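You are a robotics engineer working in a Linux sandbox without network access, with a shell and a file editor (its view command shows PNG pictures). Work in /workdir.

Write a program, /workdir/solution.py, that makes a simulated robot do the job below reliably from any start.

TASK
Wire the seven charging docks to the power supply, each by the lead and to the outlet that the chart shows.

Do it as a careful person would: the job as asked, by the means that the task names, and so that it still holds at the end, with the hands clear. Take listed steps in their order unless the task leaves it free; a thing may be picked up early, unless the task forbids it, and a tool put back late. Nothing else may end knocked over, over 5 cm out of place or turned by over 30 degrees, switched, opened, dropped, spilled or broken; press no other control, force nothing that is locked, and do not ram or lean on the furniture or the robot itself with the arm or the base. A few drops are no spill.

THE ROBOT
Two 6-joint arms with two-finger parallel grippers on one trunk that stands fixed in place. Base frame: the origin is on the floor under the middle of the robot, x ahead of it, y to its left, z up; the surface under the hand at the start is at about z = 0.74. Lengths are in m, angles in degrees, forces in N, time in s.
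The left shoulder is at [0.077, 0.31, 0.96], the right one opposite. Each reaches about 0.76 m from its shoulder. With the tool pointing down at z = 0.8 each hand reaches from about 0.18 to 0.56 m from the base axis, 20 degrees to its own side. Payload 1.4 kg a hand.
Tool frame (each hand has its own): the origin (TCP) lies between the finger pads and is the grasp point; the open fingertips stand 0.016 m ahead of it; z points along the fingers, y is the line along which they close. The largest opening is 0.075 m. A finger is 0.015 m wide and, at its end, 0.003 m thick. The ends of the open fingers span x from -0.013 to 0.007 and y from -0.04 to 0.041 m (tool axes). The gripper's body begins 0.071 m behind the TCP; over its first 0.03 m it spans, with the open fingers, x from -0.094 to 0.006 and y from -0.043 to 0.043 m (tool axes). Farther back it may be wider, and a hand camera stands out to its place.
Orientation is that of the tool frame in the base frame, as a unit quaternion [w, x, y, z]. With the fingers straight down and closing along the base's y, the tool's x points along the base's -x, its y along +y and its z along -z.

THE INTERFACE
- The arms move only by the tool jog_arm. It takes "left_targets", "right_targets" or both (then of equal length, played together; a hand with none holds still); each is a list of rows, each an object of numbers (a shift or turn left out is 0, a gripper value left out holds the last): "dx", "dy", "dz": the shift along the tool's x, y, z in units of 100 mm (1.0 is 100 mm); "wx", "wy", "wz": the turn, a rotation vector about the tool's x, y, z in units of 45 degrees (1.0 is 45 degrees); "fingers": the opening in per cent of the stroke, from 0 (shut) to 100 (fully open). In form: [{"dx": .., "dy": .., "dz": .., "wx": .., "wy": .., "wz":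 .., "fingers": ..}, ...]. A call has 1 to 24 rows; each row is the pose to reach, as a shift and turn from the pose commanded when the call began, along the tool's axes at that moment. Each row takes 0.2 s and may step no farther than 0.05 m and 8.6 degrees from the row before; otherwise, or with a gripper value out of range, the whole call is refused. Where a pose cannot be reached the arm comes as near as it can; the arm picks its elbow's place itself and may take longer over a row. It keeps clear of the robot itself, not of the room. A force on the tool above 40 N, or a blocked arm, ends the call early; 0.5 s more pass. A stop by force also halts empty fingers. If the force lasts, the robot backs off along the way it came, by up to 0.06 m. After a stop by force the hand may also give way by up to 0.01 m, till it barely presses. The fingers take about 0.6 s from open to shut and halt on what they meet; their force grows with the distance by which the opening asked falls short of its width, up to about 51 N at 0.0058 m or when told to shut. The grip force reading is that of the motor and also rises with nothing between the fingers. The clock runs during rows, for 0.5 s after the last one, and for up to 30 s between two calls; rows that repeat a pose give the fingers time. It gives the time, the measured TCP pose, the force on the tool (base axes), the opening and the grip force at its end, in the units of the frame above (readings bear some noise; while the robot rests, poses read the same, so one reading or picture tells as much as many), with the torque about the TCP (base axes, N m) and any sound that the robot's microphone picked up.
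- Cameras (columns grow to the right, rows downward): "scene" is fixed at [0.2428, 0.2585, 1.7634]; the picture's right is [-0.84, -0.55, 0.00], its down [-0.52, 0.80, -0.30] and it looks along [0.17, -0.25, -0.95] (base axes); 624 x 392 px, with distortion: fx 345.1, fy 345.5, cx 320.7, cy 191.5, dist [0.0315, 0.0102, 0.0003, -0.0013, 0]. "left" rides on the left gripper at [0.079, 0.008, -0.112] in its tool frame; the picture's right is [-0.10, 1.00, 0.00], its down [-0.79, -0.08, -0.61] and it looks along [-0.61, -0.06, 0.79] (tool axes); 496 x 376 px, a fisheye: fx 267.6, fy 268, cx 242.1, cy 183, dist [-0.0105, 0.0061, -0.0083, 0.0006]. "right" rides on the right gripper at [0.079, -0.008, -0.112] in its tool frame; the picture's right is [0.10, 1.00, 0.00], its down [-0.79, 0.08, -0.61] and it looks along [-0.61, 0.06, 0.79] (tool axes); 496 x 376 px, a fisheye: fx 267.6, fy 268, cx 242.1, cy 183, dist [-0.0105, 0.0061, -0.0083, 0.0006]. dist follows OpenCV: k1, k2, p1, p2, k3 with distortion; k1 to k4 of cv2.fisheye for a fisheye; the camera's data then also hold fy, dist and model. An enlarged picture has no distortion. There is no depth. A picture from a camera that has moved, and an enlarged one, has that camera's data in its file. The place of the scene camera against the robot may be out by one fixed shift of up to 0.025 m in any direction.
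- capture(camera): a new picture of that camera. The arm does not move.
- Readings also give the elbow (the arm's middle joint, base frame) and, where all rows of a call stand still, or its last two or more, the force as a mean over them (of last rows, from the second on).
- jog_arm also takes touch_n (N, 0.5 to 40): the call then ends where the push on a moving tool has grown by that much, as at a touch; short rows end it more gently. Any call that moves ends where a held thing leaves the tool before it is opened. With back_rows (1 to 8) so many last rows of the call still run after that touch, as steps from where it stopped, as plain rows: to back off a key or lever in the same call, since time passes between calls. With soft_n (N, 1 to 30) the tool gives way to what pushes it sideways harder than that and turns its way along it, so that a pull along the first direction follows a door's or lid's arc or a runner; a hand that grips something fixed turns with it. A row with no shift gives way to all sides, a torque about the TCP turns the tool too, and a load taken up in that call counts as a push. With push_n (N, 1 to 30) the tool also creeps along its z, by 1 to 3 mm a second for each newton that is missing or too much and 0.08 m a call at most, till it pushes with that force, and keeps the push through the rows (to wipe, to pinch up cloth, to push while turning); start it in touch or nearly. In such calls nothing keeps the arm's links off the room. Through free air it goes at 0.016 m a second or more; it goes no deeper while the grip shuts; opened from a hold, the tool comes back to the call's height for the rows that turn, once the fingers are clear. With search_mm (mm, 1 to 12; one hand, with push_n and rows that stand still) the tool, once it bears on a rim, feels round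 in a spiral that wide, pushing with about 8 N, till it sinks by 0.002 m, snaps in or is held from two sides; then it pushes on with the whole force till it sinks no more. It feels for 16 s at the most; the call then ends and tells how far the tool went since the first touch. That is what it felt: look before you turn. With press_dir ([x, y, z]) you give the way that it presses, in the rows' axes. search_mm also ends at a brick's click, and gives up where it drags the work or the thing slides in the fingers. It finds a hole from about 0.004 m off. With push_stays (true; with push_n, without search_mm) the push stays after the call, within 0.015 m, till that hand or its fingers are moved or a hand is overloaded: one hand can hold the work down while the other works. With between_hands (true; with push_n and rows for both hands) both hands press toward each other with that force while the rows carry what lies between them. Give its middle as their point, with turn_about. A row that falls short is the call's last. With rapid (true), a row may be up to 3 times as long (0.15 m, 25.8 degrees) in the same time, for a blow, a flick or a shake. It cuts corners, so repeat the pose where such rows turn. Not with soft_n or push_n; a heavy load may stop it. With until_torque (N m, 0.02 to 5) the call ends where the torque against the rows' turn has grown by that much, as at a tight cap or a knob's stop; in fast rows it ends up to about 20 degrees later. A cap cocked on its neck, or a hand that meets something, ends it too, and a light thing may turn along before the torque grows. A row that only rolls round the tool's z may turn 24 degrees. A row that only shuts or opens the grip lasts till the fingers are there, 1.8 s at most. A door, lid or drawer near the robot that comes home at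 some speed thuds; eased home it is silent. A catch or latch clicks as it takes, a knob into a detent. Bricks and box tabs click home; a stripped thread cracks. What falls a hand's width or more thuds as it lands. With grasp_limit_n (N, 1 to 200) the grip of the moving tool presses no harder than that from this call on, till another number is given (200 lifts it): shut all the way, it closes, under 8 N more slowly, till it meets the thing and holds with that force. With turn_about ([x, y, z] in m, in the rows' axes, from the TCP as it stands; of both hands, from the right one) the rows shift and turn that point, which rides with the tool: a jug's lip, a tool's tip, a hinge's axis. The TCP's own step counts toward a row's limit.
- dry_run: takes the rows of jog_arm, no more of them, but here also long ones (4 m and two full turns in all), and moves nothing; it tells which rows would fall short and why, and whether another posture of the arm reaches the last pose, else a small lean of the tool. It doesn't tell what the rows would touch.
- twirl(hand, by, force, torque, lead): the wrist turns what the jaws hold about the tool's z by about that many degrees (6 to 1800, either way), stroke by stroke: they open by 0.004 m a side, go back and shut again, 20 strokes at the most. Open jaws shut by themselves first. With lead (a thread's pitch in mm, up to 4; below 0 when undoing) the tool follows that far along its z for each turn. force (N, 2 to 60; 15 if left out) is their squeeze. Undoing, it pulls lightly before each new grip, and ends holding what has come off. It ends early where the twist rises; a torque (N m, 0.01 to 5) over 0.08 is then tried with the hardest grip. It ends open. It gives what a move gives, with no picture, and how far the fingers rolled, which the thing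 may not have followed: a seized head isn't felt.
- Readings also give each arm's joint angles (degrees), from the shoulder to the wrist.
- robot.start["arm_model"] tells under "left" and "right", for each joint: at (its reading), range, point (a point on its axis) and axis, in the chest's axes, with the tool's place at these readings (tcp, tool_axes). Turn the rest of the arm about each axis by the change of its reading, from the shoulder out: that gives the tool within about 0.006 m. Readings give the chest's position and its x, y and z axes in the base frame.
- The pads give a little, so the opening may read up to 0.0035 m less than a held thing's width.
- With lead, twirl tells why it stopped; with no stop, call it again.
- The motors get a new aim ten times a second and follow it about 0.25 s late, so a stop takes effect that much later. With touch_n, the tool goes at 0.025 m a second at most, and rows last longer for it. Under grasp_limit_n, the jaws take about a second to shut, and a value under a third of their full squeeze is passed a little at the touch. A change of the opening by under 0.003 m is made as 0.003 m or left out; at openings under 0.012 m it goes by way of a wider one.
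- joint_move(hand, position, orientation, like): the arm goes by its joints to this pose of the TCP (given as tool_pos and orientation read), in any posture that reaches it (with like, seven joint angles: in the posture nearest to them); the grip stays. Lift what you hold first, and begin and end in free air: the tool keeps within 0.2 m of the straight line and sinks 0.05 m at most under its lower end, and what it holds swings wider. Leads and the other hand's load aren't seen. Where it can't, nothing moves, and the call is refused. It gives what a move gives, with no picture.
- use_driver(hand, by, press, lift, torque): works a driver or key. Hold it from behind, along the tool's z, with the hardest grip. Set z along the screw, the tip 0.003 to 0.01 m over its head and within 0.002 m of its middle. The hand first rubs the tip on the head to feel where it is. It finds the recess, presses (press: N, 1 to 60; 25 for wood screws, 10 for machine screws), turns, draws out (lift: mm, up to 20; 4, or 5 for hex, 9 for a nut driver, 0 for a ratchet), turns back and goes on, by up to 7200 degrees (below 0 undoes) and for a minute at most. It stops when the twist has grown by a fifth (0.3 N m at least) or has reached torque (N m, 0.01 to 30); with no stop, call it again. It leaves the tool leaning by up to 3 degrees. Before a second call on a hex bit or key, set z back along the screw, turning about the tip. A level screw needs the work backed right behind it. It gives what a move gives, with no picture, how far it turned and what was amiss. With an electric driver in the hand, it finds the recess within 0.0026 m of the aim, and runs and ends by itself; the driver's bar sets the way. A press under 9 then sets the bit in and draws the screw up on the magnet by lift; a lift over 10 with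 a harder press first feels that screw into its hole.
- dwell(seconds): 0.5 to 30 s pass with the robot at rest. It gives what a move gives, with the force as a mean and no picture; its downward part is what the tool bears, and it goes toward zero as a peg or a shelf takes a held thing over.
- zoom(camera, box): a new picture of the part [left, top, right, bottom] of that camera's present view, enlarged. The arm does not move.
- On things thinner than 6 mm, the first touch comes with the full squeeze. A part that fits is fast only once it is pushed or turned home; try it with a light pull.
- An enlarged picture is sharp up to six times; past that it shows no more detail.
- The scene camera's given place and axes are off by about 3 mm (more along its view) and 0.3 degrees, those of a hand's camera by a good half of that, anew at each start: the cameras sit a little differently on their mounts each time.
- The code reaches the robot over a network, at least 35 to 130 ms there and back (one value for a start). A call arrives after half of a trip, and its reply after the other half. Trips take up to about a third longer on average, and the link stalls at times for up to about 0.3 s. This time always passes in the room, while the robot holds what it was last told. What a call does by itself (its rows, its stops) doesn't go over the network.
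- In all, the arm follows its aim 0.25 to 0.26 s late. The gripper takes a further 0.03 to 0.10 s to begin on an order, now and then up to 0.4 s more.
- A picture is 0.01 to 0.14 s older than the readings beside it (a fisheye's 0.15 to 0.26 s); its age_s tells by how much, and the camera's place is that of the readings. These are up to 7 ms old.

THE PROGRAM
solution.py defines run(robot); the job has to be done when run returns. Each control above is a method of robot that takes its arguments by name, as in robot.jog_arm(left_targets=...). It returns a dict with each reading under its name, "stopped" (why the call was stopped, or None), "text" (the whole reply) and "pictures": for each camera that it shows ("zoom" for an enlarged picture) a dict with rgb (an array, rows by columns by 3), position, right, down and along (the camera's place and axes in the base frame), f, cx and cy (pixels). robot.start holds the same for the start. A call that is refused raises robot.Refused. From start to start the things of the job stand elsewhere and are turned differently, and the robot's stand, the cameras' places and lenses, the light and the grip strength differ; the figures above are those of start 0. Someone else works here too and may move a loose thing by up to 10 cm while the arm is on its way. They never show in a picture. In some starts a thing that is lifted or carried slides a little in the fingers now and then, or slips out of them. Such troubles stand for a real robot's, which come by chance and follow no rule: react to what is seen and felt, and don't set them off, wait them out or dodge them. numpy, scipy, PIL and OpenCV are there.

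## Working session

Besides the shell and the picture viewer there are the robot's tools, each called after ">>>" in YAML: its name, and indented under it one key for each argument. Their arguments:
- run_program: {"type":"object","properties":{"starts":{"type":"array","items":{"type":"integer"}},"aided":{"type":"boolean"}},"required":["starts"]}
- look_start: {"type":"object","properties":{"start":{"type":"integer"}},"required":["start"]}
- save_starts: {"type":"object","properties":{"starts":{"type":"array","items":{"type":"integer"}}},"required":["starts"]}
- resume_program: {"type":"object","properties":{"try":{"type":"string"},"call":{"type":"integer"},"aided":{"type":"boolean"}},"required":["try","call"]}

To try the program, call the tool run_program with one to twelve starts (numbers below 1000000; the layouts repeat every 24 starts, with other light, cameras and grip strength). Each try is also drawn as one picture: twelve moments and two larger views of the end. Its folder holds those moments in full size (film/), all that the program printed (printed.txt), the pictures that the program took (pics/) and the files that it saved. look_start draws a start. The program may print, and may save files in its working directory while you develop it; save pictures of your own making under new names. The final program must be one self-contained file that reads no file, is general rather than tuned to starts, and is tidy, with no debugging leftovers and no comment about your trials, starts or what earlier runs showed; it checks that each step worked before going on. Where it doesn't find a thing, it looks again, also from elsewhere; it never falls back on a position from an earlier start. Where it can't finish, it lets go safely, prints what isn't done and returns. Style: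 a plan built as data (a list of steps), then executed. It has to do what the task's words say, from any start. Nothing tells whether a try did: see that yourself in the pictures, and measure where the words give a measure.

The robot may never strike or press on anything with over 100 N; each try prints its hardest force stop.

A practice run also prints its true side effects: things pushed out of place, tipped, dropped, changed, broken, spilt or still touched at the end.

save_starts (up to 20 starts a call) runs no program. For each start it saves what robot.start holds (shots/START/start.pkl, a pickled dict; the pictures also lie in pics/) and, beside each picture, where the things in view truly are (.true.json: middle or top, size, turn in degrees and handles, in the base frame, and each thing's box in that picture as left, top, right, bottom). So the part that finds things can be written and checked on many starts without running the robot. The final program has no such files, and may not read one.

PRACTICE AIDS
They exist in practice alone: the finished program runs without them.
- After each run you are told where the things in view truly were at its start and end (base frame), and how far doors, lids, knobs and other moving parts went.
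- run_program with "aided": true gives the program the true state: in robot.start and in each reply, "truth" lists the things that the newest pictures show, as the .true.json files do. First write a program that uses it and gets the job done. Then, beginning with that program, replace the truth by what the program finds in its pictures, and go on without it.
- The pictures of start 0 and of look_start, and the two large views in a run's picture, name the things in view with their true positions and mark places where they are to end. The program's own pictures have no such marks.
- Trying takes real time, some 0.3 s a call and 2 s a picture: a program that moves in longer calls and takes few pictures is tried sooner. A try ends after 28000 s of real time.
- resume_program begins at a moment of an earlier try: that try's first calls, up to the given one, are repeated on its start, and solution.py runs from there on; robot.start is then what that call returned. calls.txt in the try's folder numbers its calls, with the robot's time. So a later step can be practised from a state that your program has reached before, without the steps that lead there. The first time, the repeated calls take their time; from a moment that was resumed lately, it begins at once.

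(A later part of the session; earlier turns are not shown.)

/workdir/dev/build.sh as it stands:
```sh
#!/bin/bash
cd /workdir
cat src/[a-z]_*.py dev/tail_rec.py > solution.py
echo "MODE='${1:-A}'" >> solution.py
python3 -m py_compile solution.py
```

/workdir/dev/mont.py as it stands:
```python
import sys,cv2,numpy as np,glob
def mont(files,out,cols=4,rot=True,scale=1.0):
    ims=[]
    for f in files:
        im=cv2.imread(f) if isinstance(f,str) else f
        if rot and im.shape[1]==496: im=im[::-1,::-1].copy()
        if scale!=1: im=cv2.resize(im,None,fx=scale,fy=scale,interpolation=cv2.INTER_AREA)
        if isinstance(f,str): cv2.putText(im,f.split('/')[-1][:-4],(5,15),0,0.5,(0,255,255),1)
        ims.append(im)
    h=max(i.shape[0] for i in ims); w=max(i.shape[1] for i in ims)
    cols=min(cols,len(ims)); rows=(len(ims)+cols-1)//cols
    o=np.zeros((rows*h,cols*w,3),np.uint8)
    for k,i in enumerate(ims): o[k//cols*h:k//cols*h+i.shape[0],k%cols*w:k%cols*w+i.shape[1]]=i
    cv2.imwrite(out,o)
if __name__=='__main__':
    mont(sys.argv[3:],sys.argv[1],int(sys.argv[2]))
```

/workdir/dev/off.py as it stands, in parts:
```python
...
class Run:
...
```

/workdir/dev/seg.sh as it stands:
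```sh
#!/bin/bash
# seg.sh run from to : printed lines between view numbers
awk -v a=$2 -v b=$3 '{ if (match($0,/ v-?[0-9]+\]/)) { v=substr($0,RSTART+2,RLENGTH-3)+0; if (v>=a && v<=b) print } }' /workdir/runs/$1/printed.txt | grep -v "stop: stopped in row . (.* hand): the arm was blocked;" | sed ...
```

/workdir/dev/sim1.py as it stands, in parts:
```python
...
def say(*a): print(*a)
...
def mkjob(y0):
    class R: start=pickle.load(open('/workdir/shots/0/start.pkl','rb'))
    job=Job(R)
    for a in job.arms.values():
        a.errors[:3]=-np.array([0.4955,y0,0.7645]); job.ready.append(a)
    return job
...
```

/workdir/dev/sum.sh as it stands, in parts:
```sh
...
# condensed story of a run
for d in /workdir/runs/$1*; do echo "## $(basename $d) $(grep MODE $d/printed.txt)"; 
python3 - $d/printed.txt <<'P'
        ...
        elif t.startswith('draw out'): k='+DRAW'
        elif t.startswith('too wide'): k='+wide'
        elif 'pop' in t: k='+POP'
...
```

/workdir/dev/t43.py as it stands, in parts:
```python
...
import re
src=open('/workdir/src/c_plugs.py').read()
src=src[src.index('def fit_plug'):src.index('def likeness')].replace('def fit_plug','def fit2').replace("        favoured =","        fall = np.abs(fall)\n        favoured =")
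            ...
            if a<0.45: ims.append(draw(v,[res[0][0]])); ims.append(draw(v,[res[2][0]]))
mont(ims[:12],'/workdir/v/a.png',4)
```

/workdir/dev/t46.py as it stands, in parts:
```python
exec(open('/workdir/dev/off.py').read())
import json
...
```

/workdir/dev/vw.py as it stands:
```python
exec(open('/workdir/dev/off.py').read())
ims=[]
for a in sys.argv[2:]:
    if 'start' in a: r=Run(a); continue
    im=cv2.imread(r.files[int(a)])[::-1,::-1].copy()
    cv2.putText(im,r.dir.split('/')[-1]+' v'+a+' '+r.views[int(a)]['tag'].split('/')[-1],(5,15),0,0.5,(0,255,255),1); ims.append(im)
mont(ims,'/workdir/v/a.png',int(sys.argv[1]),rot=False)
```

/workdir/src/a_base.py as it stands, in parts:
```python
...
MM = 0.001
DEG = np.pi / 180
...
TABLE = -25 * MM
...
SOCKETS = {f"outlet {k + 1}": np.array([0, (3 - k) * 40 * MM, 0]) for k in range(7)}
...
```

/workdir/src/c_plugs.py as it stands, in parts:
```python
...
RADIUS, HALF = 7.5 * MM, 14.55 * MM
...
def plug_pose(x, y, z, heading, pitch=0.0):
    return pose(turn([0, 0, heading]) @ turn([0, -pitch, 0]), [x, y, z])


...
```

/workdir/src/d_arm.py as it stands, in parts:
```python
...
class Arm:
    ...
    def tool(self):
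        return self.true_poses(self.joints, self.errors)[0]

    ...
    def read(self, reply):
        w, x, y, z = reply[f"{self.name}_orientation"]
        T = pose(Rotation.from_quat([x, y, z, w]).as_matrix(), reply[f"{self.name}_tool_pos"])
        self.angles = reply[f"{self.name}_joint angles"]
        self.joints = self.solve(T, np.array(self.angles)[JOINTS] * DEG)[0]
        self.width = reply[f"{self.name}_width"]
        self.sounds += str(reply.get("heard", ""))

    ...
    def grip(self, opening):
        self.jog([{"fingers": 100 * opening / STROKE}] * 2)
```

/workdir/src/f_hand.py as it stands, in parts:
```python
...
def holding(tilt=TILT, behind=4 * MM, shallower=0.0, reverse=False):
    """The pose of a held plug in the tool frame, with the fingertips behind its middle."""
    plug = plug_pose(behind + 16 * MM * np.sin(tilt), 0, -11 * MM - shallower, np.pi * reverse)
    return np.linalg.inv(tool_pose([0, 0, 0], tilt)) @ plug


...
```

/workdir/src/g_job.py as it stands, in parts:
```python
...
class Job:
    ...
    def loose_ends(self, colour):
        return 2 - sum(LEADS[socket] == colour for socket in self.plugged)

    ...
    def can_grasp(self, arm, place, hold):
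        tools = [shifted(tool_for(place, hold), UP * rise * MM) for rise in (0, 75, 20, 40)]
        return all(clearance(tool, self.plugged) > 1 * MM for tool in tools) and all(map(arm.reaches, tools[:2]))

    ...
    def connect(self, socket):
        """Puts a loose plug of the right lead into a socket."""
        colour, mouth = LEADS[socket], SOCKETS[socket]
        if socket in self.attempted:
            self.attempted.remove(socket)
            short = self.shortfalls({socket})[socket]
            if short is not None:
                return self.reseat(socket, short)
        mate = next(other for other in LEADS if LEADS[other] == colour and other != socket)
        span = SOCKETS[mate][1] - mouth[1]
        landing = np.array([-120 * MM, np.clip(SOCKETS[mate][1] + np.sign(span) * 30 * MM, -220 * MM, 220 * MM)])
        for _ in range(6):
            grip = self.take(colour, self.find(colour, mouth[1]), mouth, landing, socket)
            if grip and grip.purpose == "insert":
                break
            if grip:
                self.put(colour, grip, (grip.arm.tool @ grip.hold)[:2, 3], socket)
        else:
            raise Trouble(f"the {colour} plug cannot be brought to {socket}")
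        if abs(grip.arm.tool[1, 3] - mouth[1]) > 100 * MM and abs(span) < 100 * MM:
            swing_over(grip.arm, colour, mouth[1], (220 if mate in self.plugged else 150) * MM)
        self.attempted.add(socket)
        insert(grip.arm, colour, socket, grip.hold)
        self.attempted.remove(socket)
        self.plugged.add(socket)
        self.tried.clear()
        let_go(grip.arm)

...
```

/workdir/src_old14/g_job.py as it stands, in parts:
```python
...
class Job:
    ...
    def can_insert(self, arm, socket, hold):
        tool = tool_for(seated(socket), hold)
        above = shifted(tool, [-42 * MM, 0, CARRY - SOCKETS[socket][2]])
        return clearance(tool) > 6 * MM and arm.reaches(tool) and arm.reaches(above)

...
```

```bash
cd /workdir; python3 - <<'P'
def sub(f,a,b,n=1):
    p='/workdir/src/'+f; s=open(p).read(); assert s.count(a)==n,(f,a,s.count(a)); open(p,'w').write(s.replace(a,b))
sub('g_job.py','''        if abs(grip.arm.tool[1, 3] - mouth[1]) > 100 * MM and abs(span) < 100 * MM:
''','''        low, high = sorted((grip.arm.tool[1, 3], mouth[1]))
        if abs(span) < 100 * MM and any(low < plug[1, 3] < high for other, plugs in self.lying.items()
                                        for plug in plugs if other != colour and self.loose_ends(other)):
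            say("swing")
''')
P
sed -i "s/        elif t.startswith('too wide')/        elif t.startswith('swing'): k='~'\n        elif t.startswith('too wide')/" dev/sum.sh; dev/build.sh A; cat > dev/t47.py <<'P'
__name__='x'
exec(open('/workdir/dev/sim1.py').read())
for y0 in (-0.02,-0.12,-0.17):
    job=mkjob(y0)
    print(y0,[ (s[:4]+s[-1], ''.join(a.name[0] for a in job.ready if any(can_insert(a,s,holding(t*DEG)) for t in (30,36,22,43)))) for s in SOCKETS])
    print([(y,''.join(a.name[0] for a in job.ready if job.can_grasp(a,plug_pose(-0.135,y*MM,TABLE+RADIUS,0),holding()))) for y in (-360,-340,-320,-35,0,80,125,170,340,355,370)])
P
python3 dev/t47.py
```

```text
-0.02 [('outl1', 'lr'), ('outl2', 'lr'), ('outl3', 'lr'), ('outl4', 'lr'), ('outl5', 'lr'), ('outl6', 'lr'), ('outl7', 'lr'), ('torck', 'l'), ('radik', 'l'), ('scank', 'lr'), ('scruk', 'lr'), ('mistk', 'r'), ('battk', 'r'), ('pagek', 'r')]
[(-360, ''), (-340, 'r'), (-320, 'r'), (-35, 'lr'), (0, 'lr'), (80, 'lr'), (125, 'lr'), (170, 'lr'), (340, 'l'), (355, 'l'), (370, '')]
-0.12 [('outl1', 'lr'), ('outl2', 'lr'), ('outl3', 'lr'), ('outl4', 'lr'), ('outl5', 'r'), ('outl6', 'r'), ('outl7', 'r'), ('torck', 'l'), ('radik', 'lr'), ('scank', 'lr'), ('scruk', 'r'), ('mistk', 'r'), ('battk', 'r'), ('pagek', 'r')]
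[(-360, ''), (-340, 'r'), (-320, 'r'), (-35, 'lr'), (0, 'lr'), (80, 'lr'), (125, 'lr'), (170, 'lr'), (340, 'l'), (355, 'l'), (370, '')]
-0.17 [('outl1', 'lr'), ('outl2', 'lr'), ('outl3', 'lr'), ('outl4', 'r'), ('outl5', 'r'), ('outl6', 'r'), ('outl7', 'r'), ('torck', 'l'), ('radik', 'lr'), ('scank', 'r'), ('scruk', 'r'), ('mistk', 'r'), ('battk', 'r'), ('pagek', 'r')]
[(-360, ''), (-340, 'r'), (-320, 'r'), (-35, 'r'), (0, 'r'), (80, 'lr'), (125, 'lr'), (170, 'lr'), (340, 'l'), (355, 'l'), (370, '')]
```

>>> run_program:
  starts: [9,11,14,18]
  aided: true

```text
start 9: the program ran to its end; ended at 1003 s after 667 calls; force stops 0; side effects: none; picture: runs/017_start9/film.png
truly, at the start (base frame, m): red lead middle [0.281, 0.147, 0.743]; red plug middle [0.398, 0.125, 0.747], turned 63.0 degrees; red plug middle [0.377, 0.083, 0.747], turned 63.0 degrees; blue lead middle [0.348, -0.006, 0.743]; blue plug middle [0.456, 0.039, 0.747], turned 101.0 degrees; blue plug middle [0.465, -0.006, 0.747], turned 101.0 degrees; yellow lead middle [0.255, -0.104, 0.743]; yellow plug middle [0.366, -0.068, 0.747], turned 97.0 degrees; yellow plug middle [0.372, -0.113, 0.747], turned 97.0 degrees; green lead middle [0.357, -0.154, 0.743]; green plug middle [0.459, -0.092, 0.747], turned 106.0 degrees; green plug middle [0.472, -0.136, 0.747], turned 106.0 degrees; white lead middle [0.325, -0.288, 0.743]; white plug middle [0.428, -0.233, 0.747], turned 107.0 degrees; white plug middle [0.442, -0.276, 0.747], turned 107.0 degrees; orange lead middle [0.403, -0.374, 0.743]
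truly, at the end (base frame, m): red lead middle [0.422, 0.017, 0.769]; red plug middle [0.556, 0.01, 0.819], turned 89.0 degrees; red plug middle [0.481, -0.05, 0.764], turned 90.0 degrees; blue lead middle [0.424, -0.184, 0.792]; blue plug middle [0.556, -0.17, 0.819], turned 90.0 degrees; blue plug middle [0.481, -0.13, 0.764], turned 90.0 degrees; yellow lead middle [0.45, -0.223, 0.797]; yellow plug middle [0.48, -0.289, 0.765], turned 88.0 degrees; yellow plug middle [0.555, -0.259, 0.818], turned 88.0 degrees; green lead middle [0.422, 0.021, 0.77]; green plug middle [0.556, 0.1, 0.819], turned 90.0 degrees; green plug middle [0.481, -0.09, 0.764], turned 90.0 degrees; white lead middle [0.438, -0.168, 0.788]; white plug middle [0.481, -0.17, 0.764], turned 90.0 degrees; white plug middle [0.556, -0.08, 0.819], turned 89.0 degrees; orange lead middle [0.422, -0.367, 0.775]
.2 p2.7) 0.61 heel [-10.26   0.28  -5.64] expected [-10.35   0.27  -5.61] w 0.0133
[c602 v113] socket True [ 0.    1.85 -2.74] tip [-12.75  -1.19   2.06] bias [-0.1   0.1  -0.38  0.02  0.06 -0.05] elbow 84
[c609 v113] near [-2.98 -0.38  1.11]
[c610 v113] poke [ 4.87 -0.14 -0.87]
[c611 v113]   push (4, 4) [7.14 0.03 0.48] 0.0133 
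[c612 v113]   push (8, 11, 11) [11.27  1.59  1.79] 0.0133 
[c613 v113]   push (11, 15, 18, 20, 20) [19.55  2.79  3.48] 0.0133 snap
[c617 v113] ===== connect ('scanner dock',)
[c620 v114] survey right -35 white(-49.4 -62.2 -18.2 h-178.2 p1.1)
[c622 v115] choice insert right 0.03 (-47.4 -63.3 -17.7 h2.1 p-2.8) 1 place (-47.4 -63.3 -17.7 h2.1 p-2.8) hold (9.0 0.0 -11.0 h0.0 p0.0)
[c625 v116] hover (-45.8 -63.0 -16.4 h2.1 p-1.0) 0.90 (-50.0 -63.4 -13.2 h2.4 p-4.2) 0.92 (-56.1 -63.9 -8.6 h2.8 p-8.1) 0.67 (-45.0 -62.9 -17.0 h2.0 p-0.3) 0.90
[c631 v116] down 3.9 [3.98 1.33 1.94]
[c632 v116] grip 0.0136
[c634 v117] held (9.5 -0.2 -12.4 h2.1 p3.1) 0.6 heel [-6.92  0.42 -4.04] expected [-0.97  0.   -4.56] w 0.0136
[c634 v117] fit True draped False
[c635 v117]   haul (-75.3 -66.7 81.4 h1.7 p3.2) strain 0.7 0.0136
[c636 v117]   haul (-44.7 -14.6 80.4 h0.5 p1.1) strain 0.7 0.0136
[c637 v117]   haul (-12.0 36.9 80.2 h-0.6 p-1.2) strain 0.4 0.0136
[c638 v117]   haul (21.7 94.7 83.9 h-2.1 p-3.1) strain 0.6 0.0136
[c639 v117]   haul (22.9 91.3 58.4 h-2.0 p-2.8) strain 0.3 0.0136
[c642 v119] held (12.8 -0.1 -13.3 h1.9 p0.1) 0.7 heel [-9.97  0.44 -3.54] expected [-6.92  0.42 -4.04] w 0.0136
[c644 v120] held (13.9 -0.1 -13.9 h1.7 p0.7) 0.72 heel [-11.1    0.42  -2.82] expected [-9.97  0.44 -3.54] w 0.0136
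[c644 v120] socket True [-0.   -0.45  1.72] tip [-13.05   0.04  -2.69] bias [ 0.17 -0.   -0.24 -0.6   0.43  0.04] elbow 86
[c648 v120] near [-3.66 -0.2  -0.5 ]
[c649 v120] poke [ 4.11 -0.45 -0.59]
[c650 v120]   push (4, 4) [ 6.29 -1.47  1.13] 0.0136 
[c651 v120]   push (8, 11, 11) [10.88 -4.1   2.79] 0.0136 
[c652 v120]   push (11, 15, 18, 20, 20) [18.76 -6.15  4.87] 0.0136 snap
[c656 v120] ===== check_all ()
[c666 v124] shortfalls {'battery dock': [-0.4, -0.3], 'mister dock': [0.3, 0.1], 'outlet 1': [-0.1, 0.2], 'outlet 2': [-0.2, -0.1], 'outlet 3': [-0.4, -0.1], 'outlet 4': [0.0, -0.0], 'outlet 5': [0.2, 0.1], 'outlet 6': [0.5, 0.5], 'outlet 7': [-0.1, -0.4], 'pager dock': [0.1], 'radio dock': [-0.6, -0.3], 'scanner dock': [0.9, 0.5], 'scrubber dock': [-0.2, -0.4], 'torch dock': [0.3]} set()
[c666 v124] ===== finish ()
real time 1254 in calls 1173

start 11: the program ran to its end; ended at 1291 s after 848 calls; force stops 0; side effects: none; picture: runs/017_start11/film.png
truly, at the start (base frame, m): red lead middle [0.405, 0.141, 0.743]; red plug middle [0.509, 0.2, 0.747], turned 108.0 degrees; red plug middle [0.519, 0.154, 0.747], turned 110.0 degrees; blue lead middle [0.302, 0.125, 0.744]; blue plug middle [0.415, 0.154, 0.748], turned 89.0 degrees; blue plug middle [0.419, 0.107, 0.748], turned 93.0 degrees; yellow lead middle [0.289, 0.001, 0.744]; yellow plug middle [0.402, 0.033, 0.747], turned 94.0 degrees; yellow plug middle [0.406, -0.013, 0.747], turned 95.0 degrees; green lead middle [0.355, 0.024, 0.743]; green plug middle [0.47, 0.049, 0.747], turned 91.0 degrees; green plug middle [0.471, 0.003, 0.747], turned 91.0 degrees; white lead middle [0.285, -0.166, 0.743]; white plug middle [0.396, -0.126, 0.747], turned 99.0 degrees; white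 plug middle [0.403, -0.171, 0.747], turned 99.0 degrees; orange lead middle [0.284, -0.321, 0.743]
truly, at the end (base frame, m): red lead middle [0.43, 0.128, 0.771]; red plug middle [0.556, 0.11, 0.819], turned 90.0 degrees; red plug middle [0.48, 0.05, 0.765], turned 89.0 degrees; blue lead middle [0.448, -0.103, 0.796]; blue plug middle [0.48, -0.03, 0.764], turned 90.0 degrees; blue plug middle [0.556, -0.07, 0.819], turned 90.0 degrees; yellow lead middle [0.45, -0.122, 0.779]; yellow plug middle [0.48, -0.19, 0.765], turned 89.0 degrees; yellow plug middle [0.556, -0.16, 0.819], turned 90.0 degrees; green lead middle [0.423, 0.126, 0.768]; green plug middle [0.556, 0.2, 0.819], turned 90.0 degrees; green plug middle [0.481, 0.01, 0.764], turned 90.0 degrees; white lead middle [0.435, 0.014, 0.779]; white plug middle [0.481, -0.07, 0.764], turned 90.0 degrees; white plug middle [0.556, 0.02, 0.819], turned 90.0 degrees; orange lead middle [0.426, -0.268, 0.766]
-0.3) 1.00
[c789 v176] down -0.4 [-1.96  2.14 -0.41]
[c790 v176] grip 0.0136
[c792 v177] held (19.3 1.6 -12.7 h1.2 p-3.4) 0.48 heel [-16.27  -1.29  -5.1 ] expected [-13.43   0.    -5.91] w 0.0133
[c792 v177] fit False draped False
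[c792 v177] put white (-110.0 -10.0 -17.5 h0.0 p0.0)
[c793 v177]   haul (-119.2 -12.7 24.2 h-1.8 p3.4) strain 0.4 0.0133
[c794 v177]   haul (-116.7 -9.9 -4.3 h-1.0 p3.4) strain 0.4 0.0133
[c802 v178] survey right -5 white(-98.1 -22.3 -18.8 h-11.3 p-4.4)
[c804 v179] choice insert left 0.01 (-97.4 -25.9 -17.0 h-12.1 p-2.4) 1 place (-97.4 -25.9 -17.0 h-12.1 p-2.4) hold (12.2 0.0 -12.3 h0.0 p-6.0)
[c808 v180] hover (-97.5 -24.9 -15.8 h-11.8 p-0.3) 0.89 (-100.7 -24.0 -13.7 h-12.2 p-2.3) 0.89 (-106.3 -22.6 -6.2 h-12.9 p-1.4) 0.26 (-97.9 -24.8 -15.6 h-11.8 p-0.3) 0.89
[c813 v180] down -0.9 [-0.81  1.12 -0.89]
[c814 v180] grip 0.0136
[c816 v181] held (14.6 1.5 -11.8 h-0.7 p-4.6) 0.57 heel [-11.36  -1.6   -5.96] expected [-9.55  0.   -6.47] w 0.0136
[c816 v181] fit True draped False
[c817 v181]   haul (-151.9 -13.0 80.0 h-12.1 p4.4) strain 0.3 0.0136
[c818 v181]   haul (-95.1 21.1 81.1 h-7.9 p4.8) strain 0.5 0.0136
[c819 v181]   haul (-41.3 54.5 80.7 h-3.8 p4.3) strain 0.3 0.0136
[c820 v181]   haul (14.7 88.4 81.5 h0.5 p4.6) strain 0.1 0.0136
[c821 v181]   haul (16.3 89.4 56.8 h0.9 p4.7) strain 0.0 0.0136
[c824 v183] held (15.3 1.4 -12.2 h-0.8 p-4.2) 0.63 heel [-12.11  -1.58  -5.57] expected [-11.36  -1.6   -5.96] w 0.0136
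[c824 v183] socket True [0.   0.87 1.62] tip [-11.4   -0.23  -2.58] bias [-0.05  0.05 -0.38 -0.18 -0.01 -0.22] elbow 68
[c828 v183] near [-2.12 -0.34  0.09]
[c829 v183] poke [5.22 1.52 0.1 ]
[c830 v183]   push (4, 4) [6.42 0.33 1.76] 0.0136 
[c831 v183]   push (8, 11, 11) [8.99 0.63 2.15] 0.0136 
[c832 v183]   push (11, 15, 18, 20, 20) [11.66  1.51  3.49] 0.0136 
[c833 v183]   stop: stopped in row 7 (left hand): the arm was blocked; the commanded pose is now the measured one
[c833 v183]   push (12, 18, 23, 26, 26) [16.87  0.21  1.33] 0.0136 snap
[c837 v183] ===== check_all ()
[c847 v187] shortfalls {'battery dock': [0.1, -0.1], 'mister dock': [0.0, -0.0], 'outlet 1': [0.1, -0.1], 'outlet 2': [-0.0, -0.1], 'outlet 3': [0.5, 0.4], 'outlet 4': [-0.1, -0.3], 'outlet 5': [-0.2, -0.1], 'outlet 6': [-0.1, 0.1], 'outlet 7': [0.1, -0.0], 'pager dock': [-0.1], 'radio dock': [-0.2, 0.0], 'scanner dock': [-0.0, 0.1], 'scrubber dock': [-0.2, -0.2], 'torch dock': [-0.1]} set()
[c847 v187] ===== finish ()
real time 1455 in calls 1340

start 14: the program ran to its end; ended at 1276 s after 797 calls; force stops 0; side effects: none; picture: runs/017_start14/film.png
truly, at the start (base frame, m): red lead middle [0.242, 0.188, 0.744]; red plug middle [0.325, 0.272, 0.747], turned 126.0 degrees; red plug middle [0.346, 0.238, 0.748], turned 124.0 degrees; blue lead middle [0.406, 0.281, 0.743]; blue plug middle [0.513, 0.232, 0.747], turned 54.0 degrees; blue plug middle [0.486, 0.195, 0.747], turned 54.0 degrees; yellow lead middle [0.344, 0.141, 0.743]; yellow plug middle [0.445, 0.094, 0.747], turned 48.0 degrees; yellow plug middle [0.426, 0.051, 0.747], turned 52.0 degrees; green lead middle [0.272, -0.009, 0.743]; green plug middle [0.389, -0.003, 0.747], turned 82.0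 degrees; green plug middle [0.382, -0.048, 0.747], turned 82.0 degrees; white lead middle [0.356, -0.151, 0.743]; white plug middle [0.459, -0.092, 0.747], turned 109.0 degrees; white plug middle [0.472, -0.136, 0.747], turned 110.0 degrees; orange lead middle [0.283, -0.201, 0.745]
truly, at the end (base frame, m): red lead middle [0.423, 0.169, 0.768]; red plug middle [0.556, 0.16, 0.819], turned 90.0 degrees; red plug middle [0.481, 0.1, 0.764], turned 90.0 degrees; blue lead middle [0.438, -0.043, 0.789]; blue plug middle [0.556, -0.02, 0.819], turned 90.0 degrees; blue plug middle [0.481, 0.02, 0.764], turned 90.0 degrees; yellow lead middle [0.426, -0.08, 0.77]; yellow plug middle [0.556, -0.109, 0.819], turned 89.0 degrees; yellow plug middle [0.48, -0.139, 0.765], turned 87.0 degrees; green lead middle [0.422, 0.175, 0.77]; green plug middle [0.556, 0.25, 0.819], turned 90.0 degrees; green plug middle [0.481, 0.06, 0.764], turned 90.0 degrees; white lead middle [0.433, 0.063, 0.774]; white plug middle [0.481, -0.02, 0.764], turned 90.0 degrees; white plug middle [0.556, 0.07, 0.819], turned 90.0 degrees; orange lead middle [0.424, -0.216, 0.768]
95
[c742 v136] near [-3.43 -0.15  0.07]
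[c743 v136] poke [ 4.84  0.27 -0.36]
[c744 v136]   push (4, 4) [ 6.74 -0.07  0.49] 0.0137 
[c745 v136]   push (8, 11, 11) [11.36  0.07  1.76] 0.0137 
[c746 v136]   stop: stopped in row 5 (left hand): the arm was blocked; the commanded pose is now the measured one
[c746 v136]   push (11, 15, 18, 20, 20) [10.81  0.    0.82] 0.0137 
[c748 v136]   stop: stopped in row 9 (left hand): the arm was blocked; the commanded pose is now the measured one
[c748 v136]   push (12, 18, 23, 26, 26) [15.72  0.34  1.82] 0.0137 snap
[c752 v136] ===== connect ('scanner dock',)
[c754 v137] survey left -18 white(-112.0 -64.5 -18.9 h-31.5 p-5.0)
[c758 v138] choice insert left 0.04 (-111.5 -61.6 -17.1 h-32.4 p-1.7) 1 place (-111.5 -61.6 -17.1 h-32.4 p-1.7) hold (9.0 0.0 -11.0 h0.0 p0.0)
[c762 v139] hover (-107.9 -64.3 -15.2 h-32.6 p-0.3) 1.00 (-110.3 -62.4 -13.1 h-32.8 p-2.2) 0.96 (-116.9 -58.0 -8.0 h-32.1 p-5.5) 0.68 (-108.1 -64.1 -15.0 h-32.7 p-0.4) 0.98
[c764 v139] down 1.1 [-1.91 -0.04  1.06]
[c765 v139] grip 0.0133
[c767 v140] held (11.3 1.9 -12.2 h-0.3 p2.6) 0.48 heel [-8.73 -1.92 -4.27] expected [-6.82  0.   -4.77] w 0.0133
[c767 v140] fit True draped False
[c768 v140]   haul (-143.4 -40.5 83.7 h-31.8 p1.0) strain 1.6 0.0133
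[c769 v140]   haul (-93.3 5.2 82.5 h-21.4 p-1.2) strain 0.5 0.0133
[c770 v140]   haul (-37.8 45.9 81.6 h-10.6 p-2.0) strain 0.1 0.0133
[c771 v140]   haul (17.6 87.6 80.2 h0.2 p-3.1) strain 0.1 0.0133
[c772 v140]   haul (17.8 87.4 56.1 h0.1 p-2.6) strain 0.6 0.0133
[c775 v142] held (11.0 1.9 -12.1 h-0.3 p2.2) 0.69 heel [-8.41 -1.9  -4.45] expected [-8.73 -1.92 -4.27] w 0.0133
[c775 v142] socket True [0.   1.36 1.21] tip [-13.02  -1.35  -1.65] bias [ 0.04  0.16 -0.38 -0.01  0.17  0.1 ] elbow 72
[c779 v142] near [-2.97  0.37  0.58]
[c780 v142] poke [ 4.46 -0.35 -0.27]
[c781 v142]   push (4, 4) [ 6.3  -0.03  0.38] 0.0133 
[c782 v142]   push (8, 11, 11) [9.69 0.14 1.27] 0.0133 
[c783 v142]   push (11, 15, 18, 20, 20) [19.21  1.09  2.73] 0.0133 snap
[c787 v142] ===== check_all ()
[c796 v146] shortfalls {'battery dock': [-0.4, -0.1], 'mister dock': [-0.2, -0.1], 'outlet 1': [-0.3, 0.0], 'outlet 2': [1.0, -0.2], 'outlet 3': [-0.2, -0.2], 'outlet 4': [0.0, 0.2], 'outlet 5': [0.1, 0.2], 'outlet 6': [-0.2, -0.0], 'outlet 7': [0.5, 0.6], 'pager dock': [-0.1], 'radio dock': [-0.3, 0.1], 'scanner dock': [-0.1, 0.1], 'scrubber dock': [0.2, -0.1], 'torch dock': [0.2]} set()
[c796 v146] ===== finish ()
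real time 1548 in calls 1452

start 18: the program ran to its end; ended at 1206 s after 789 calls; force stops 1, the hardest at 40 N; side effects: none; picture: runs/017_start18/film.png
truly, at the start (base frame, m): red lead middle [0.399, 0.259, 0.743]; red plug middle [0.515, 0.268, 0.747], turned 83.0 degrees; red plug middle [0.51, 0.223, 0.747], turned 83.0 degrees; blue lead middle [0.27, 0.151, 0.743]; blue plug middle [0.385, 0.177, 0.747], turned 92.0 degrees; blue plug middle [0.386, 0.132, 0.747], turned 92.0 degrees; yellow lead middle [0.366, 0.105, 0.743]; yellow plug middle [0.466, 0.166, 0.747], turned 79.0 degrees; yellow plug middle [0.457, 0.12, 0.747], turned 79.0 degrees; green lead middle [0.315, 0.004, 0.743]; green plug middle [0.432, -0.001, 0.747], turned 77.0 degrees; green plug middle [0.421, -0.045, 0.747], turned 77.0 degrees; white lead middle [0.325, -0.091, 0.743]; white plug middle [0.442, -0.09, 0.747], turned 79.0 degrees; white plug middle [0.434, -0.135, 0.747], turned 79.0 degrees; orange lead middle [0.429, -0.257, 0.743]
truly, at the end (base frame, m): red lead middle [0.425, 0.169, 0.771]; red plug middle [0.556, 0.16, 0.819], turned 90.0 degrees; red plug middle [0.481, 0.1, 0.764], turned 89.0 degrees; blue lead middle [0.437, 0.053, 0.789]; blue plug middle [0.556, -0.02, 0.819], turned 89.0 degrees; blue plug middle [0.479, 0.021, 0.764], turned 87.0 degrees; yellow lead middle [0.422, -0.145, 0.775]; yellow plug middle [0.556, -0.11, 0.819], turned 90.0 degrees; yellow plug middle [0.481, -0.14, 0.764], turned 90.0 degrees; green lead middle [0.421, 0.176, 0.772]; green plug middle [0.556, 0.25, 0.819], turned 90.0 degrees; green plug middle [0.481, 0.06, 0.764], turned 90.0 degrees; white lead middle [0.427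, 0.06, 0.776]; white plug middle [0.48, -0.02, 0.763], turned 90.0 degrees; white plug middle [0.556, 0.07, 0.819], turned 90.0 degrees; orange lead middle [0.423, -0.206, 0.769]
c736 v133]   stop: stopped in row 9 (left hand): the arm was blocked; the commanded pose is now the measured one
[c736 v133]   push (12, 18, 23, 26, 26) [17.15  0.14  1.06] 0.0133 snap
[c740 v133] ===== connect ('scanner dock',)
[c742 v134] survey left -45 white(-132.9 -87.7 -18.5 h-53.4 p-2.3)
[c746 v135] choice insert left 0.01 (-133.6 -84.6 -17.2 h-54.4 p-1.5) 1 place (-133.6 -84.6 -17.2 h-54.4 p-1.5) hold (12.0 0.0 -11.0 h0.0 p0.0)
[c750 v136] hover (-130.4 -88.7 -15.3 h-54.4 p0.1) 1.00 (-132.1 -86.0 -13.1 h-54.6 p-2.1) 0.98 (-135.6 -80.5 -8.6 h-55.0 p-6.1) 0.69 (-130.5 -88.6 -15.2 h-54.4 p0.1) 1.00
[c754 v136] down 0.0 [-0.98  0.56  0.04]
[c755 v136] grip 0.0133
[c757 v137] held (16.1 1.9 -11.3 h-1.1 p4.7) 0.54 heel [-13.72  -2.13  -4.48] expected [-8.48  0.   -5.9 ] w 0.0133
[c757 v137] fit True draped False
[c758 v137]   haul (-162.3 -41.6 81.0 h-54.8 p-2.1) strain 0.2 0.0133
[c759 v137]   haul (-103.0 -0.7 81.6 h-36.1 p-2.8) strain 0.1 0.0133
[c760 v137]   haul (-42.2 45.1 80.4 h-17.5 p-3.8) strain 0.3 0.0133
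[c761 v137]   haul (14.1 87.8 80.5 h0.7 p-5.0) strain 0.4 0.0133
[c762 v137]   haul (13.2 85.6 57.2 h1.2 p-4.8) strain 0.5 0.0133
[c765 v139] held (16.9 1.9 -11.8 h-0.6 p4.3) 0.69 heel [-14.42  -2.1   -3.98] expected [-13.72  -2.13  -4.48] w 0.0133
[c765 v139] socket True [0.   0.13 1.61] tip [-12.96   0.82  -3.35] bias [-0.04 -0.35  0.21 -0.5   0.28 -0.07] elbow 64
[c768 v139] near [-5.54 -0.11  0.57]
[c769 v139] poke [ 5.81  0.9  -1.93]
[c770 v139]   push (4, 4) [ 9.15 -0.51 -0.68] 0.0133 
[c771 v139]   push (8, 11, 11) [12.44 -0.59  0.54] 0.0133 
[c772 v139]   stop: stopped in row 5 (left hand): the arm was blocked; the commanded pose is now the measured one
[c772 v139]   push (11, 15, 18, 20, 20) [14.3  -0.06  0.04] 0.0133 
[c774 v139]   stop: stopped in row 9 (left hand): the force on the tool passed its limit at 40 N (the readings are from after the stop); the commanded pose is now the measured one
[c774 v139]   push (12, 18, 23, 26, 26) [17.25 -0.16 -0.73] 0.0133 snap
[c778 v139] ===== check_all ()
[c788 v143] shortfalls {'battery dock': [0.1, 0.0], 'mister dock': [0.1, 0.1], 'outlet 1': [0.0, 0.0], 'outlet 2': [0.1, -0.1], 'outlet 3': [1.4, 0.2], 'outlet 4': [0.6, 0.5], 'outlet 5': [-0.4, -0.5], 'outlet 6': [-0.2, 0.0], 'outlet 7': [-0.1, -0.1], 'pager dock': [-0.1], 'radio dock': [-0.6, -0.3], 'scanner dock': [-0.0, -0.1], 'scrubber dock': [0.0, 0.0], 'torch dock': [0.2]} set()
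[c788 v143] ===== finish ()
real time 1475 in calls 1380
```

```bash
cd /workdir; dev/sum.sh 017; cat > dev/end.py <<'P'
"""the middle two check views of each try of a run"""
__name__='x'
exec(open('/workdir/dev/off.py').read())
ims=[]
for d in sorted(glob.glob('/workdir/runs/'+sys.argv[1]+'_*')):
    r=Run(d.split('/')[-1]); ks=[k for k,v in enumerate(r.views) if 'shortfalls' in v['tag']][-4:]
    for k in ks:
        im=cv2.imread(r.files[k])[::-1,::-1].copy(); cv2.putText(im,d.split('/')[-1]+' v%d'%k,(5,15),0,0.5,(0,255,255),1); ims.append(im)
mont(ims,'/workdir/v/a.png',4,rot=False)
P
python3 dev/end.py 017
```

```text
## 017_start11 MODE A
 o4@19. aside:white -150 -@25+put+put+put o6@37. pager@43. o5@49. battery@55. o7@61~. mister@67~. aside:green -135 1@73+put+tug+put o3@85~. scrubber@91. o1@97~. radio@103. o2@109. torch@115+tug. scanner@124[v138 no loose white is in sight] scanner@138[v152 no loose white is in sight] scanner@152[v166 no loose white is in sight] scanner@166+tug+put+put. check_all:@183
## 017_start14 MODE A
 o4@19~. aside:white -150 -@25+put o6@30. pager@36. o5@42+DRAW. battery@48+put. o7@58+DRAW. mister@64. aside:green -135 1@70+DRAW+put o3@75~. scrubber@81~.....[v91 blue does not go into scrubber dock] scrubber@91. o1@104+put~. radio@114. o2@120+put. torch@130. scanner@136. check_all:@142
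## 017_start18 MODE A
 o4@19~. aside:white -150 -@25+put+put+put o6@37. pager@43. o5@49. battery@55. o7@61+DRAW. mister@67. aside:green -135 1@73+DRAW+put+put+put o3@86~. scrubber@92~. o1@98~. radio@104. o2@110. torch@116+put+put+tug[v127 green lead is snagged] torch@127. scanner@133. check_all:@139
## 017_start9 MODE A
 o4@15. aside:white -150 -@21+put+put+put o6@33. pager@39. o5@45. battery@51. o7@57~. mister@63~. aside:green -135 1@69+DRAW+put o3@74~. scrubber@80~. o1@86. radio@92. o2@98. torch@104+tug. scanner@113. check_all:@120
```

View /workdir/v/a.png

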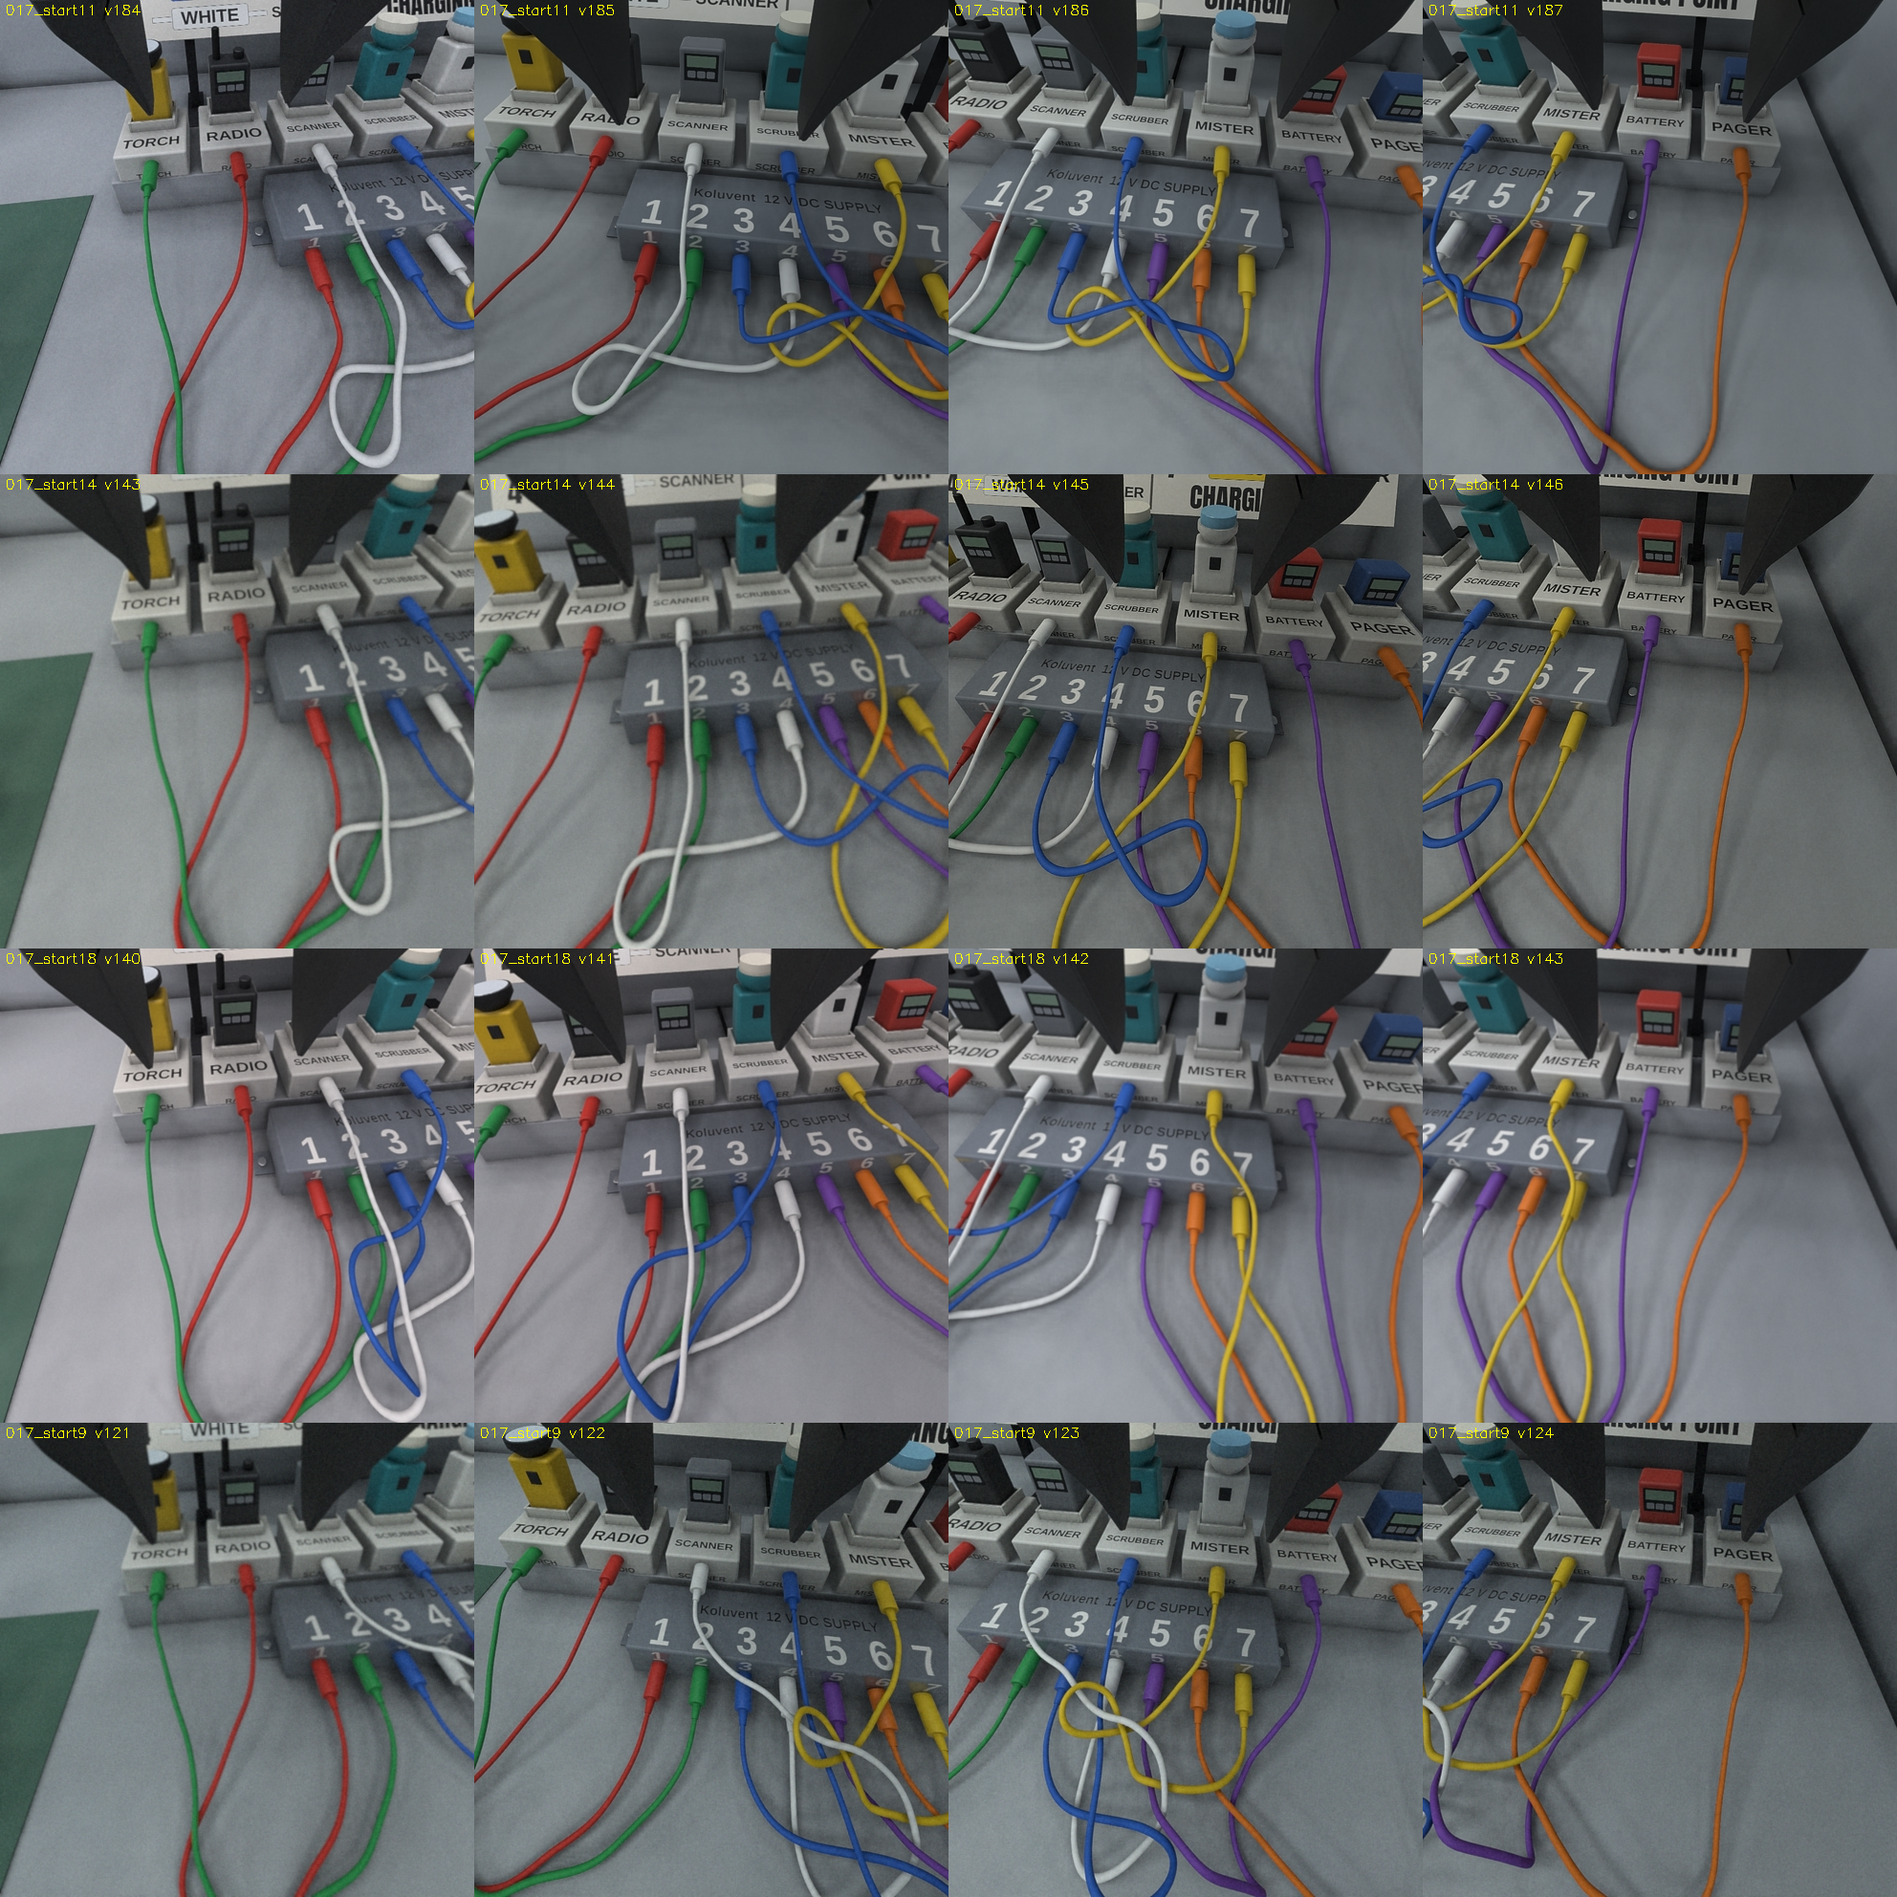

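```bash
cd /workdir; dev/seg.sh 017_start11 25 37 | grep -E "survey|choice|put|held"; dev/seg.sh 017_start11 124 176 | grep -vE "haul" | cut -c1-150| head -80
```

```text
[c64 v25] held (13.7 -1.2 -12.8 h0.1 p3.7) 0.74 heel [-11.18 1.25 -3.33] expected [-10.1 1.34 -4.28] w 0.0133
[c79 v26] survey right -101 white(-87.4 -114.9 -18.9 h-34.1 p-5.7)
[c81 v27] choice move right 0.20 (-84.5 -113.4 -18.0 h-36.6 p-3.2) 1 place (-84.5 -113.4 -18.0 h-36.6 p-3.2) hold (12.0 0.0 -11.0 h0.0 p0.0)
[c89 v29] held (16.3 -0.6 -11.4 h-0.2 p2.3) 0.54 heel [-13.71 0.58 -4.88] expected [-9.35 0. -6.04] w 0.0133
[c89 v29] put white (-140.0 -30.0 -17.5 h0.0 p0.0)
[c98 v30] survey right -30 white(-65.7 -96.7 -19.1 h-31.7 p-5.7)
[c100 v31] choice move right 0.20 (-64.1 -95.0 -17.9 h-33.9 p-2.5) 1 place (-64.1 -95.0 -17.9 h-33.9 p-2.5) hold (12.0 0.0 -11.0 h0.0 p0.0)
[c108 v33] held (13.8 -1.2 -12.2 h-0.3 p2.0) 0.54 heel [-11.2 1.15 -4.3 ] expected [-8.69 0. -5.51] w 0.0133
[c108 v33] put white (-110.0 -30.0 -17.5 h0.0 p0.0)
[c117 v34] survey right -30 white(-55.8 -68.7 -19.0 h-18.6 p-6.6)
[c119 v35] choice move right 0.20 (-56.7 -67.9 -16.9 h-20.0 p-2.1) 1 place (-56.7 -67.9 -16.9 h-20.0 p-2.1) hold (12.0 0.0 -11.0 h0.0 p0.0)
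[c127 v37] held (15.1 -1.7 -11.3 h-0.7 p0.7) 0.5 heel [-12.39 1.6 -5.39] expected [-9.57 0. -5.64] w 0.0136
[c127 v37] put white (-140.0 -10.0 -17.5 h0.0 p0.0)
[c616 v124] held (7.9 1.5 -10.6 h0.3 p2.6) 0.67 heel [-5.42 -1.47 -5.97] expected [-6.66 -1.35 -5.22] w 0.0136
[c616 v124] socket True [ 0. 0.69 -0.32] tip [-14.43 -0.64 0.51] bias [-0.01 -0.06 -0.18 -0.22 0.07 -0.01] elbow 85
[c619 v124] near [-3.81 -0.07 0.14]
[c620 v124] poke [ 4.9 -0.32 -0.94]
[c621 v124] push (4, 4) [ 6.63 -0.11 -0.14] 0.0136 
[c622 v124] push (8, 11, 11) [10.53 0.42 0.83] 0.0136 
[c623 v124] push (11, 15, 18, 20, 20) [10.74 0.29 0.26] 0.0136 
[c625 v124] stop: stopped in row 9 (left hand): the arm was blocked (hand on something outside); the commanded pose is now the measured one
[c625 v124] push (12, 18, 23, 26, 26) [16.07 0.53 1.33] 0.0136 snap
[c629 v124] ===== connect ('scanner dock',)
[c633 v125] survey right -20
[c635 v126] survey right -20
[c637 v127] survey right -60
[c639 v128] survey right -60
[c642 v129] survey left 60
[c644 v130] survey left 60
[c647 v131] survey right -180
[c649 v132] survey right -180
[c652 v133] survey left 180
[c654 v134] survey left 180
[c657 v135] survey right -300
[c659 v136] survey right -300
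[c662 v137] survey left 300
[c664 v138] survey left 300
[c664 v138] TROUBLE no loose white plug is in sight
[c664 v138] ===== connect ('scanner dock',)
[c667 v139] survey right -20
[c669 v140] survey right -20
[c671 v141] survey right -60
[c673 v142] survey right -60
[c676 v143] survey left 60
[c678 v144] survey left 60
[c681 v145] survey right -180
[c683 v146] survey right -180
[c686 v147] survey left 180
[c688 v148] survey left 180
[c691 v149] survey right -300
[c693 v150] survey right -300
[c696 v151] survey left 300
[c698 v152] survey left 300
[c698 v152] TROUBLE no loose white plug is in sight
[c698 v152] ===== connect ('scanner dock',)
[c701 v153] survey right -20
[c703 v154] survey right -20
[c705 v155] survey right -60
[c707 v156] survey right -60
[c710 v157] survey left 60
[c712 v158] survey left 60
[c715 v159] survey right -180
[c717 v160] survey right -180
[c720 v161] survey left 180
[c722 v162] survey left 180
[c725 v163] survey right -300
[c727 v164] survey right -300
[c730 v165] survey left 300
[c732 v166] survey left 300
[c732 v166] TROUBLE no loose white plug is in sight
[c732 v166] ===== connect ('scanner dock',)
[c735 v167] survey right -20 white(-59.4 -43.2 -17.9 h-176.6 p2.4)
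[c737 v168] choice tug right 0.27 (-54.6 -44.6 -17.0 h8.8 p-2.5) 1 place (-98.3 -52.1 -22.7 h12.8 p0.0) hold (5.7 0.0 -9.4 h0.0 p27.0)
[c737 v168] tug white (-110.0 -20.0 -17.5 h0.0 p0.0)
[c740 v169] cable 1.0 0.62
[c744 v169] down 3.2 [-0.7 0.25 1.98]
[c745 v169] grip 0.0023
[c754 v170] survey right -15 white(-88.5 -43.4 -18.8 h-12.4 p-5.1)
[c756 v171] choice insert left 0.02 (-88.1 -45.6 -17.3 h-13.2 p-2.9) 1 place (-88.1 -45.6 -17.3 h-13.2 p-2.9) hold (15.2 0.0 -12.7 h0.0 p-6.0)
[c760 v172] hover (-86.1 -45.2 -15.6 h-13.0 p-0.2) 1.00 (-89.3 -44.3 -13.6 h-13.3 p-2.1) 1.00 (-94.4 -42.9 -5.8 h-14.4 p-0.8) 0.33 (-86.4 -45.1 -15.4 
[c766 v172] down -0.2 [-1.71 3.31 -0.2 ]
[c767 v172] grip 0.0133
[c769 v173] held (19.3 0.9 -13.4 h1.0 p-7.1) 0.5 heel [-15.95 -0.6 -5.45] expected [-13.37 0. -5.56] w 0.0133
[c769 v173] fit False draped False
[c769 v173] put white (-140.0 0.0 -17.5 h0.0 p0.0)
[c779 v174] survey right -10 white(-102.9 -51.2 -18.9 h-34.1 p-4.9)
[c781 v175] choice insert left 0.02 (-102.0 -53.6 -17.4 h-36.1 p-2.1) 1 place (-102.0 -53.6 -17.4 h-36.1 p-2.1) hold (15.2 0.0 -12.7 h0.0 p-6.0)
[c785 v176] hover (-100.8 -53.7 -16.1 h-35.8 p-0.3) 1.00 (-103.2 -51.6 -14.2 h-36.1 p-2.2) 1.00 (-106.4 -49.0 -5.6 h-37.2 p0.1) 0.31 (-101.0 -53.5 -16
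[c789 v176] down -0.4 [-1.96 2.14 -0.41]
[c790 v176] grip 0.0136
```

```bash
cd /workdir; python3 dev/vw.py 4 017_start11 26 30 34 74 78 81 86 92 110 116 125 126
```

```text
(no output)
```

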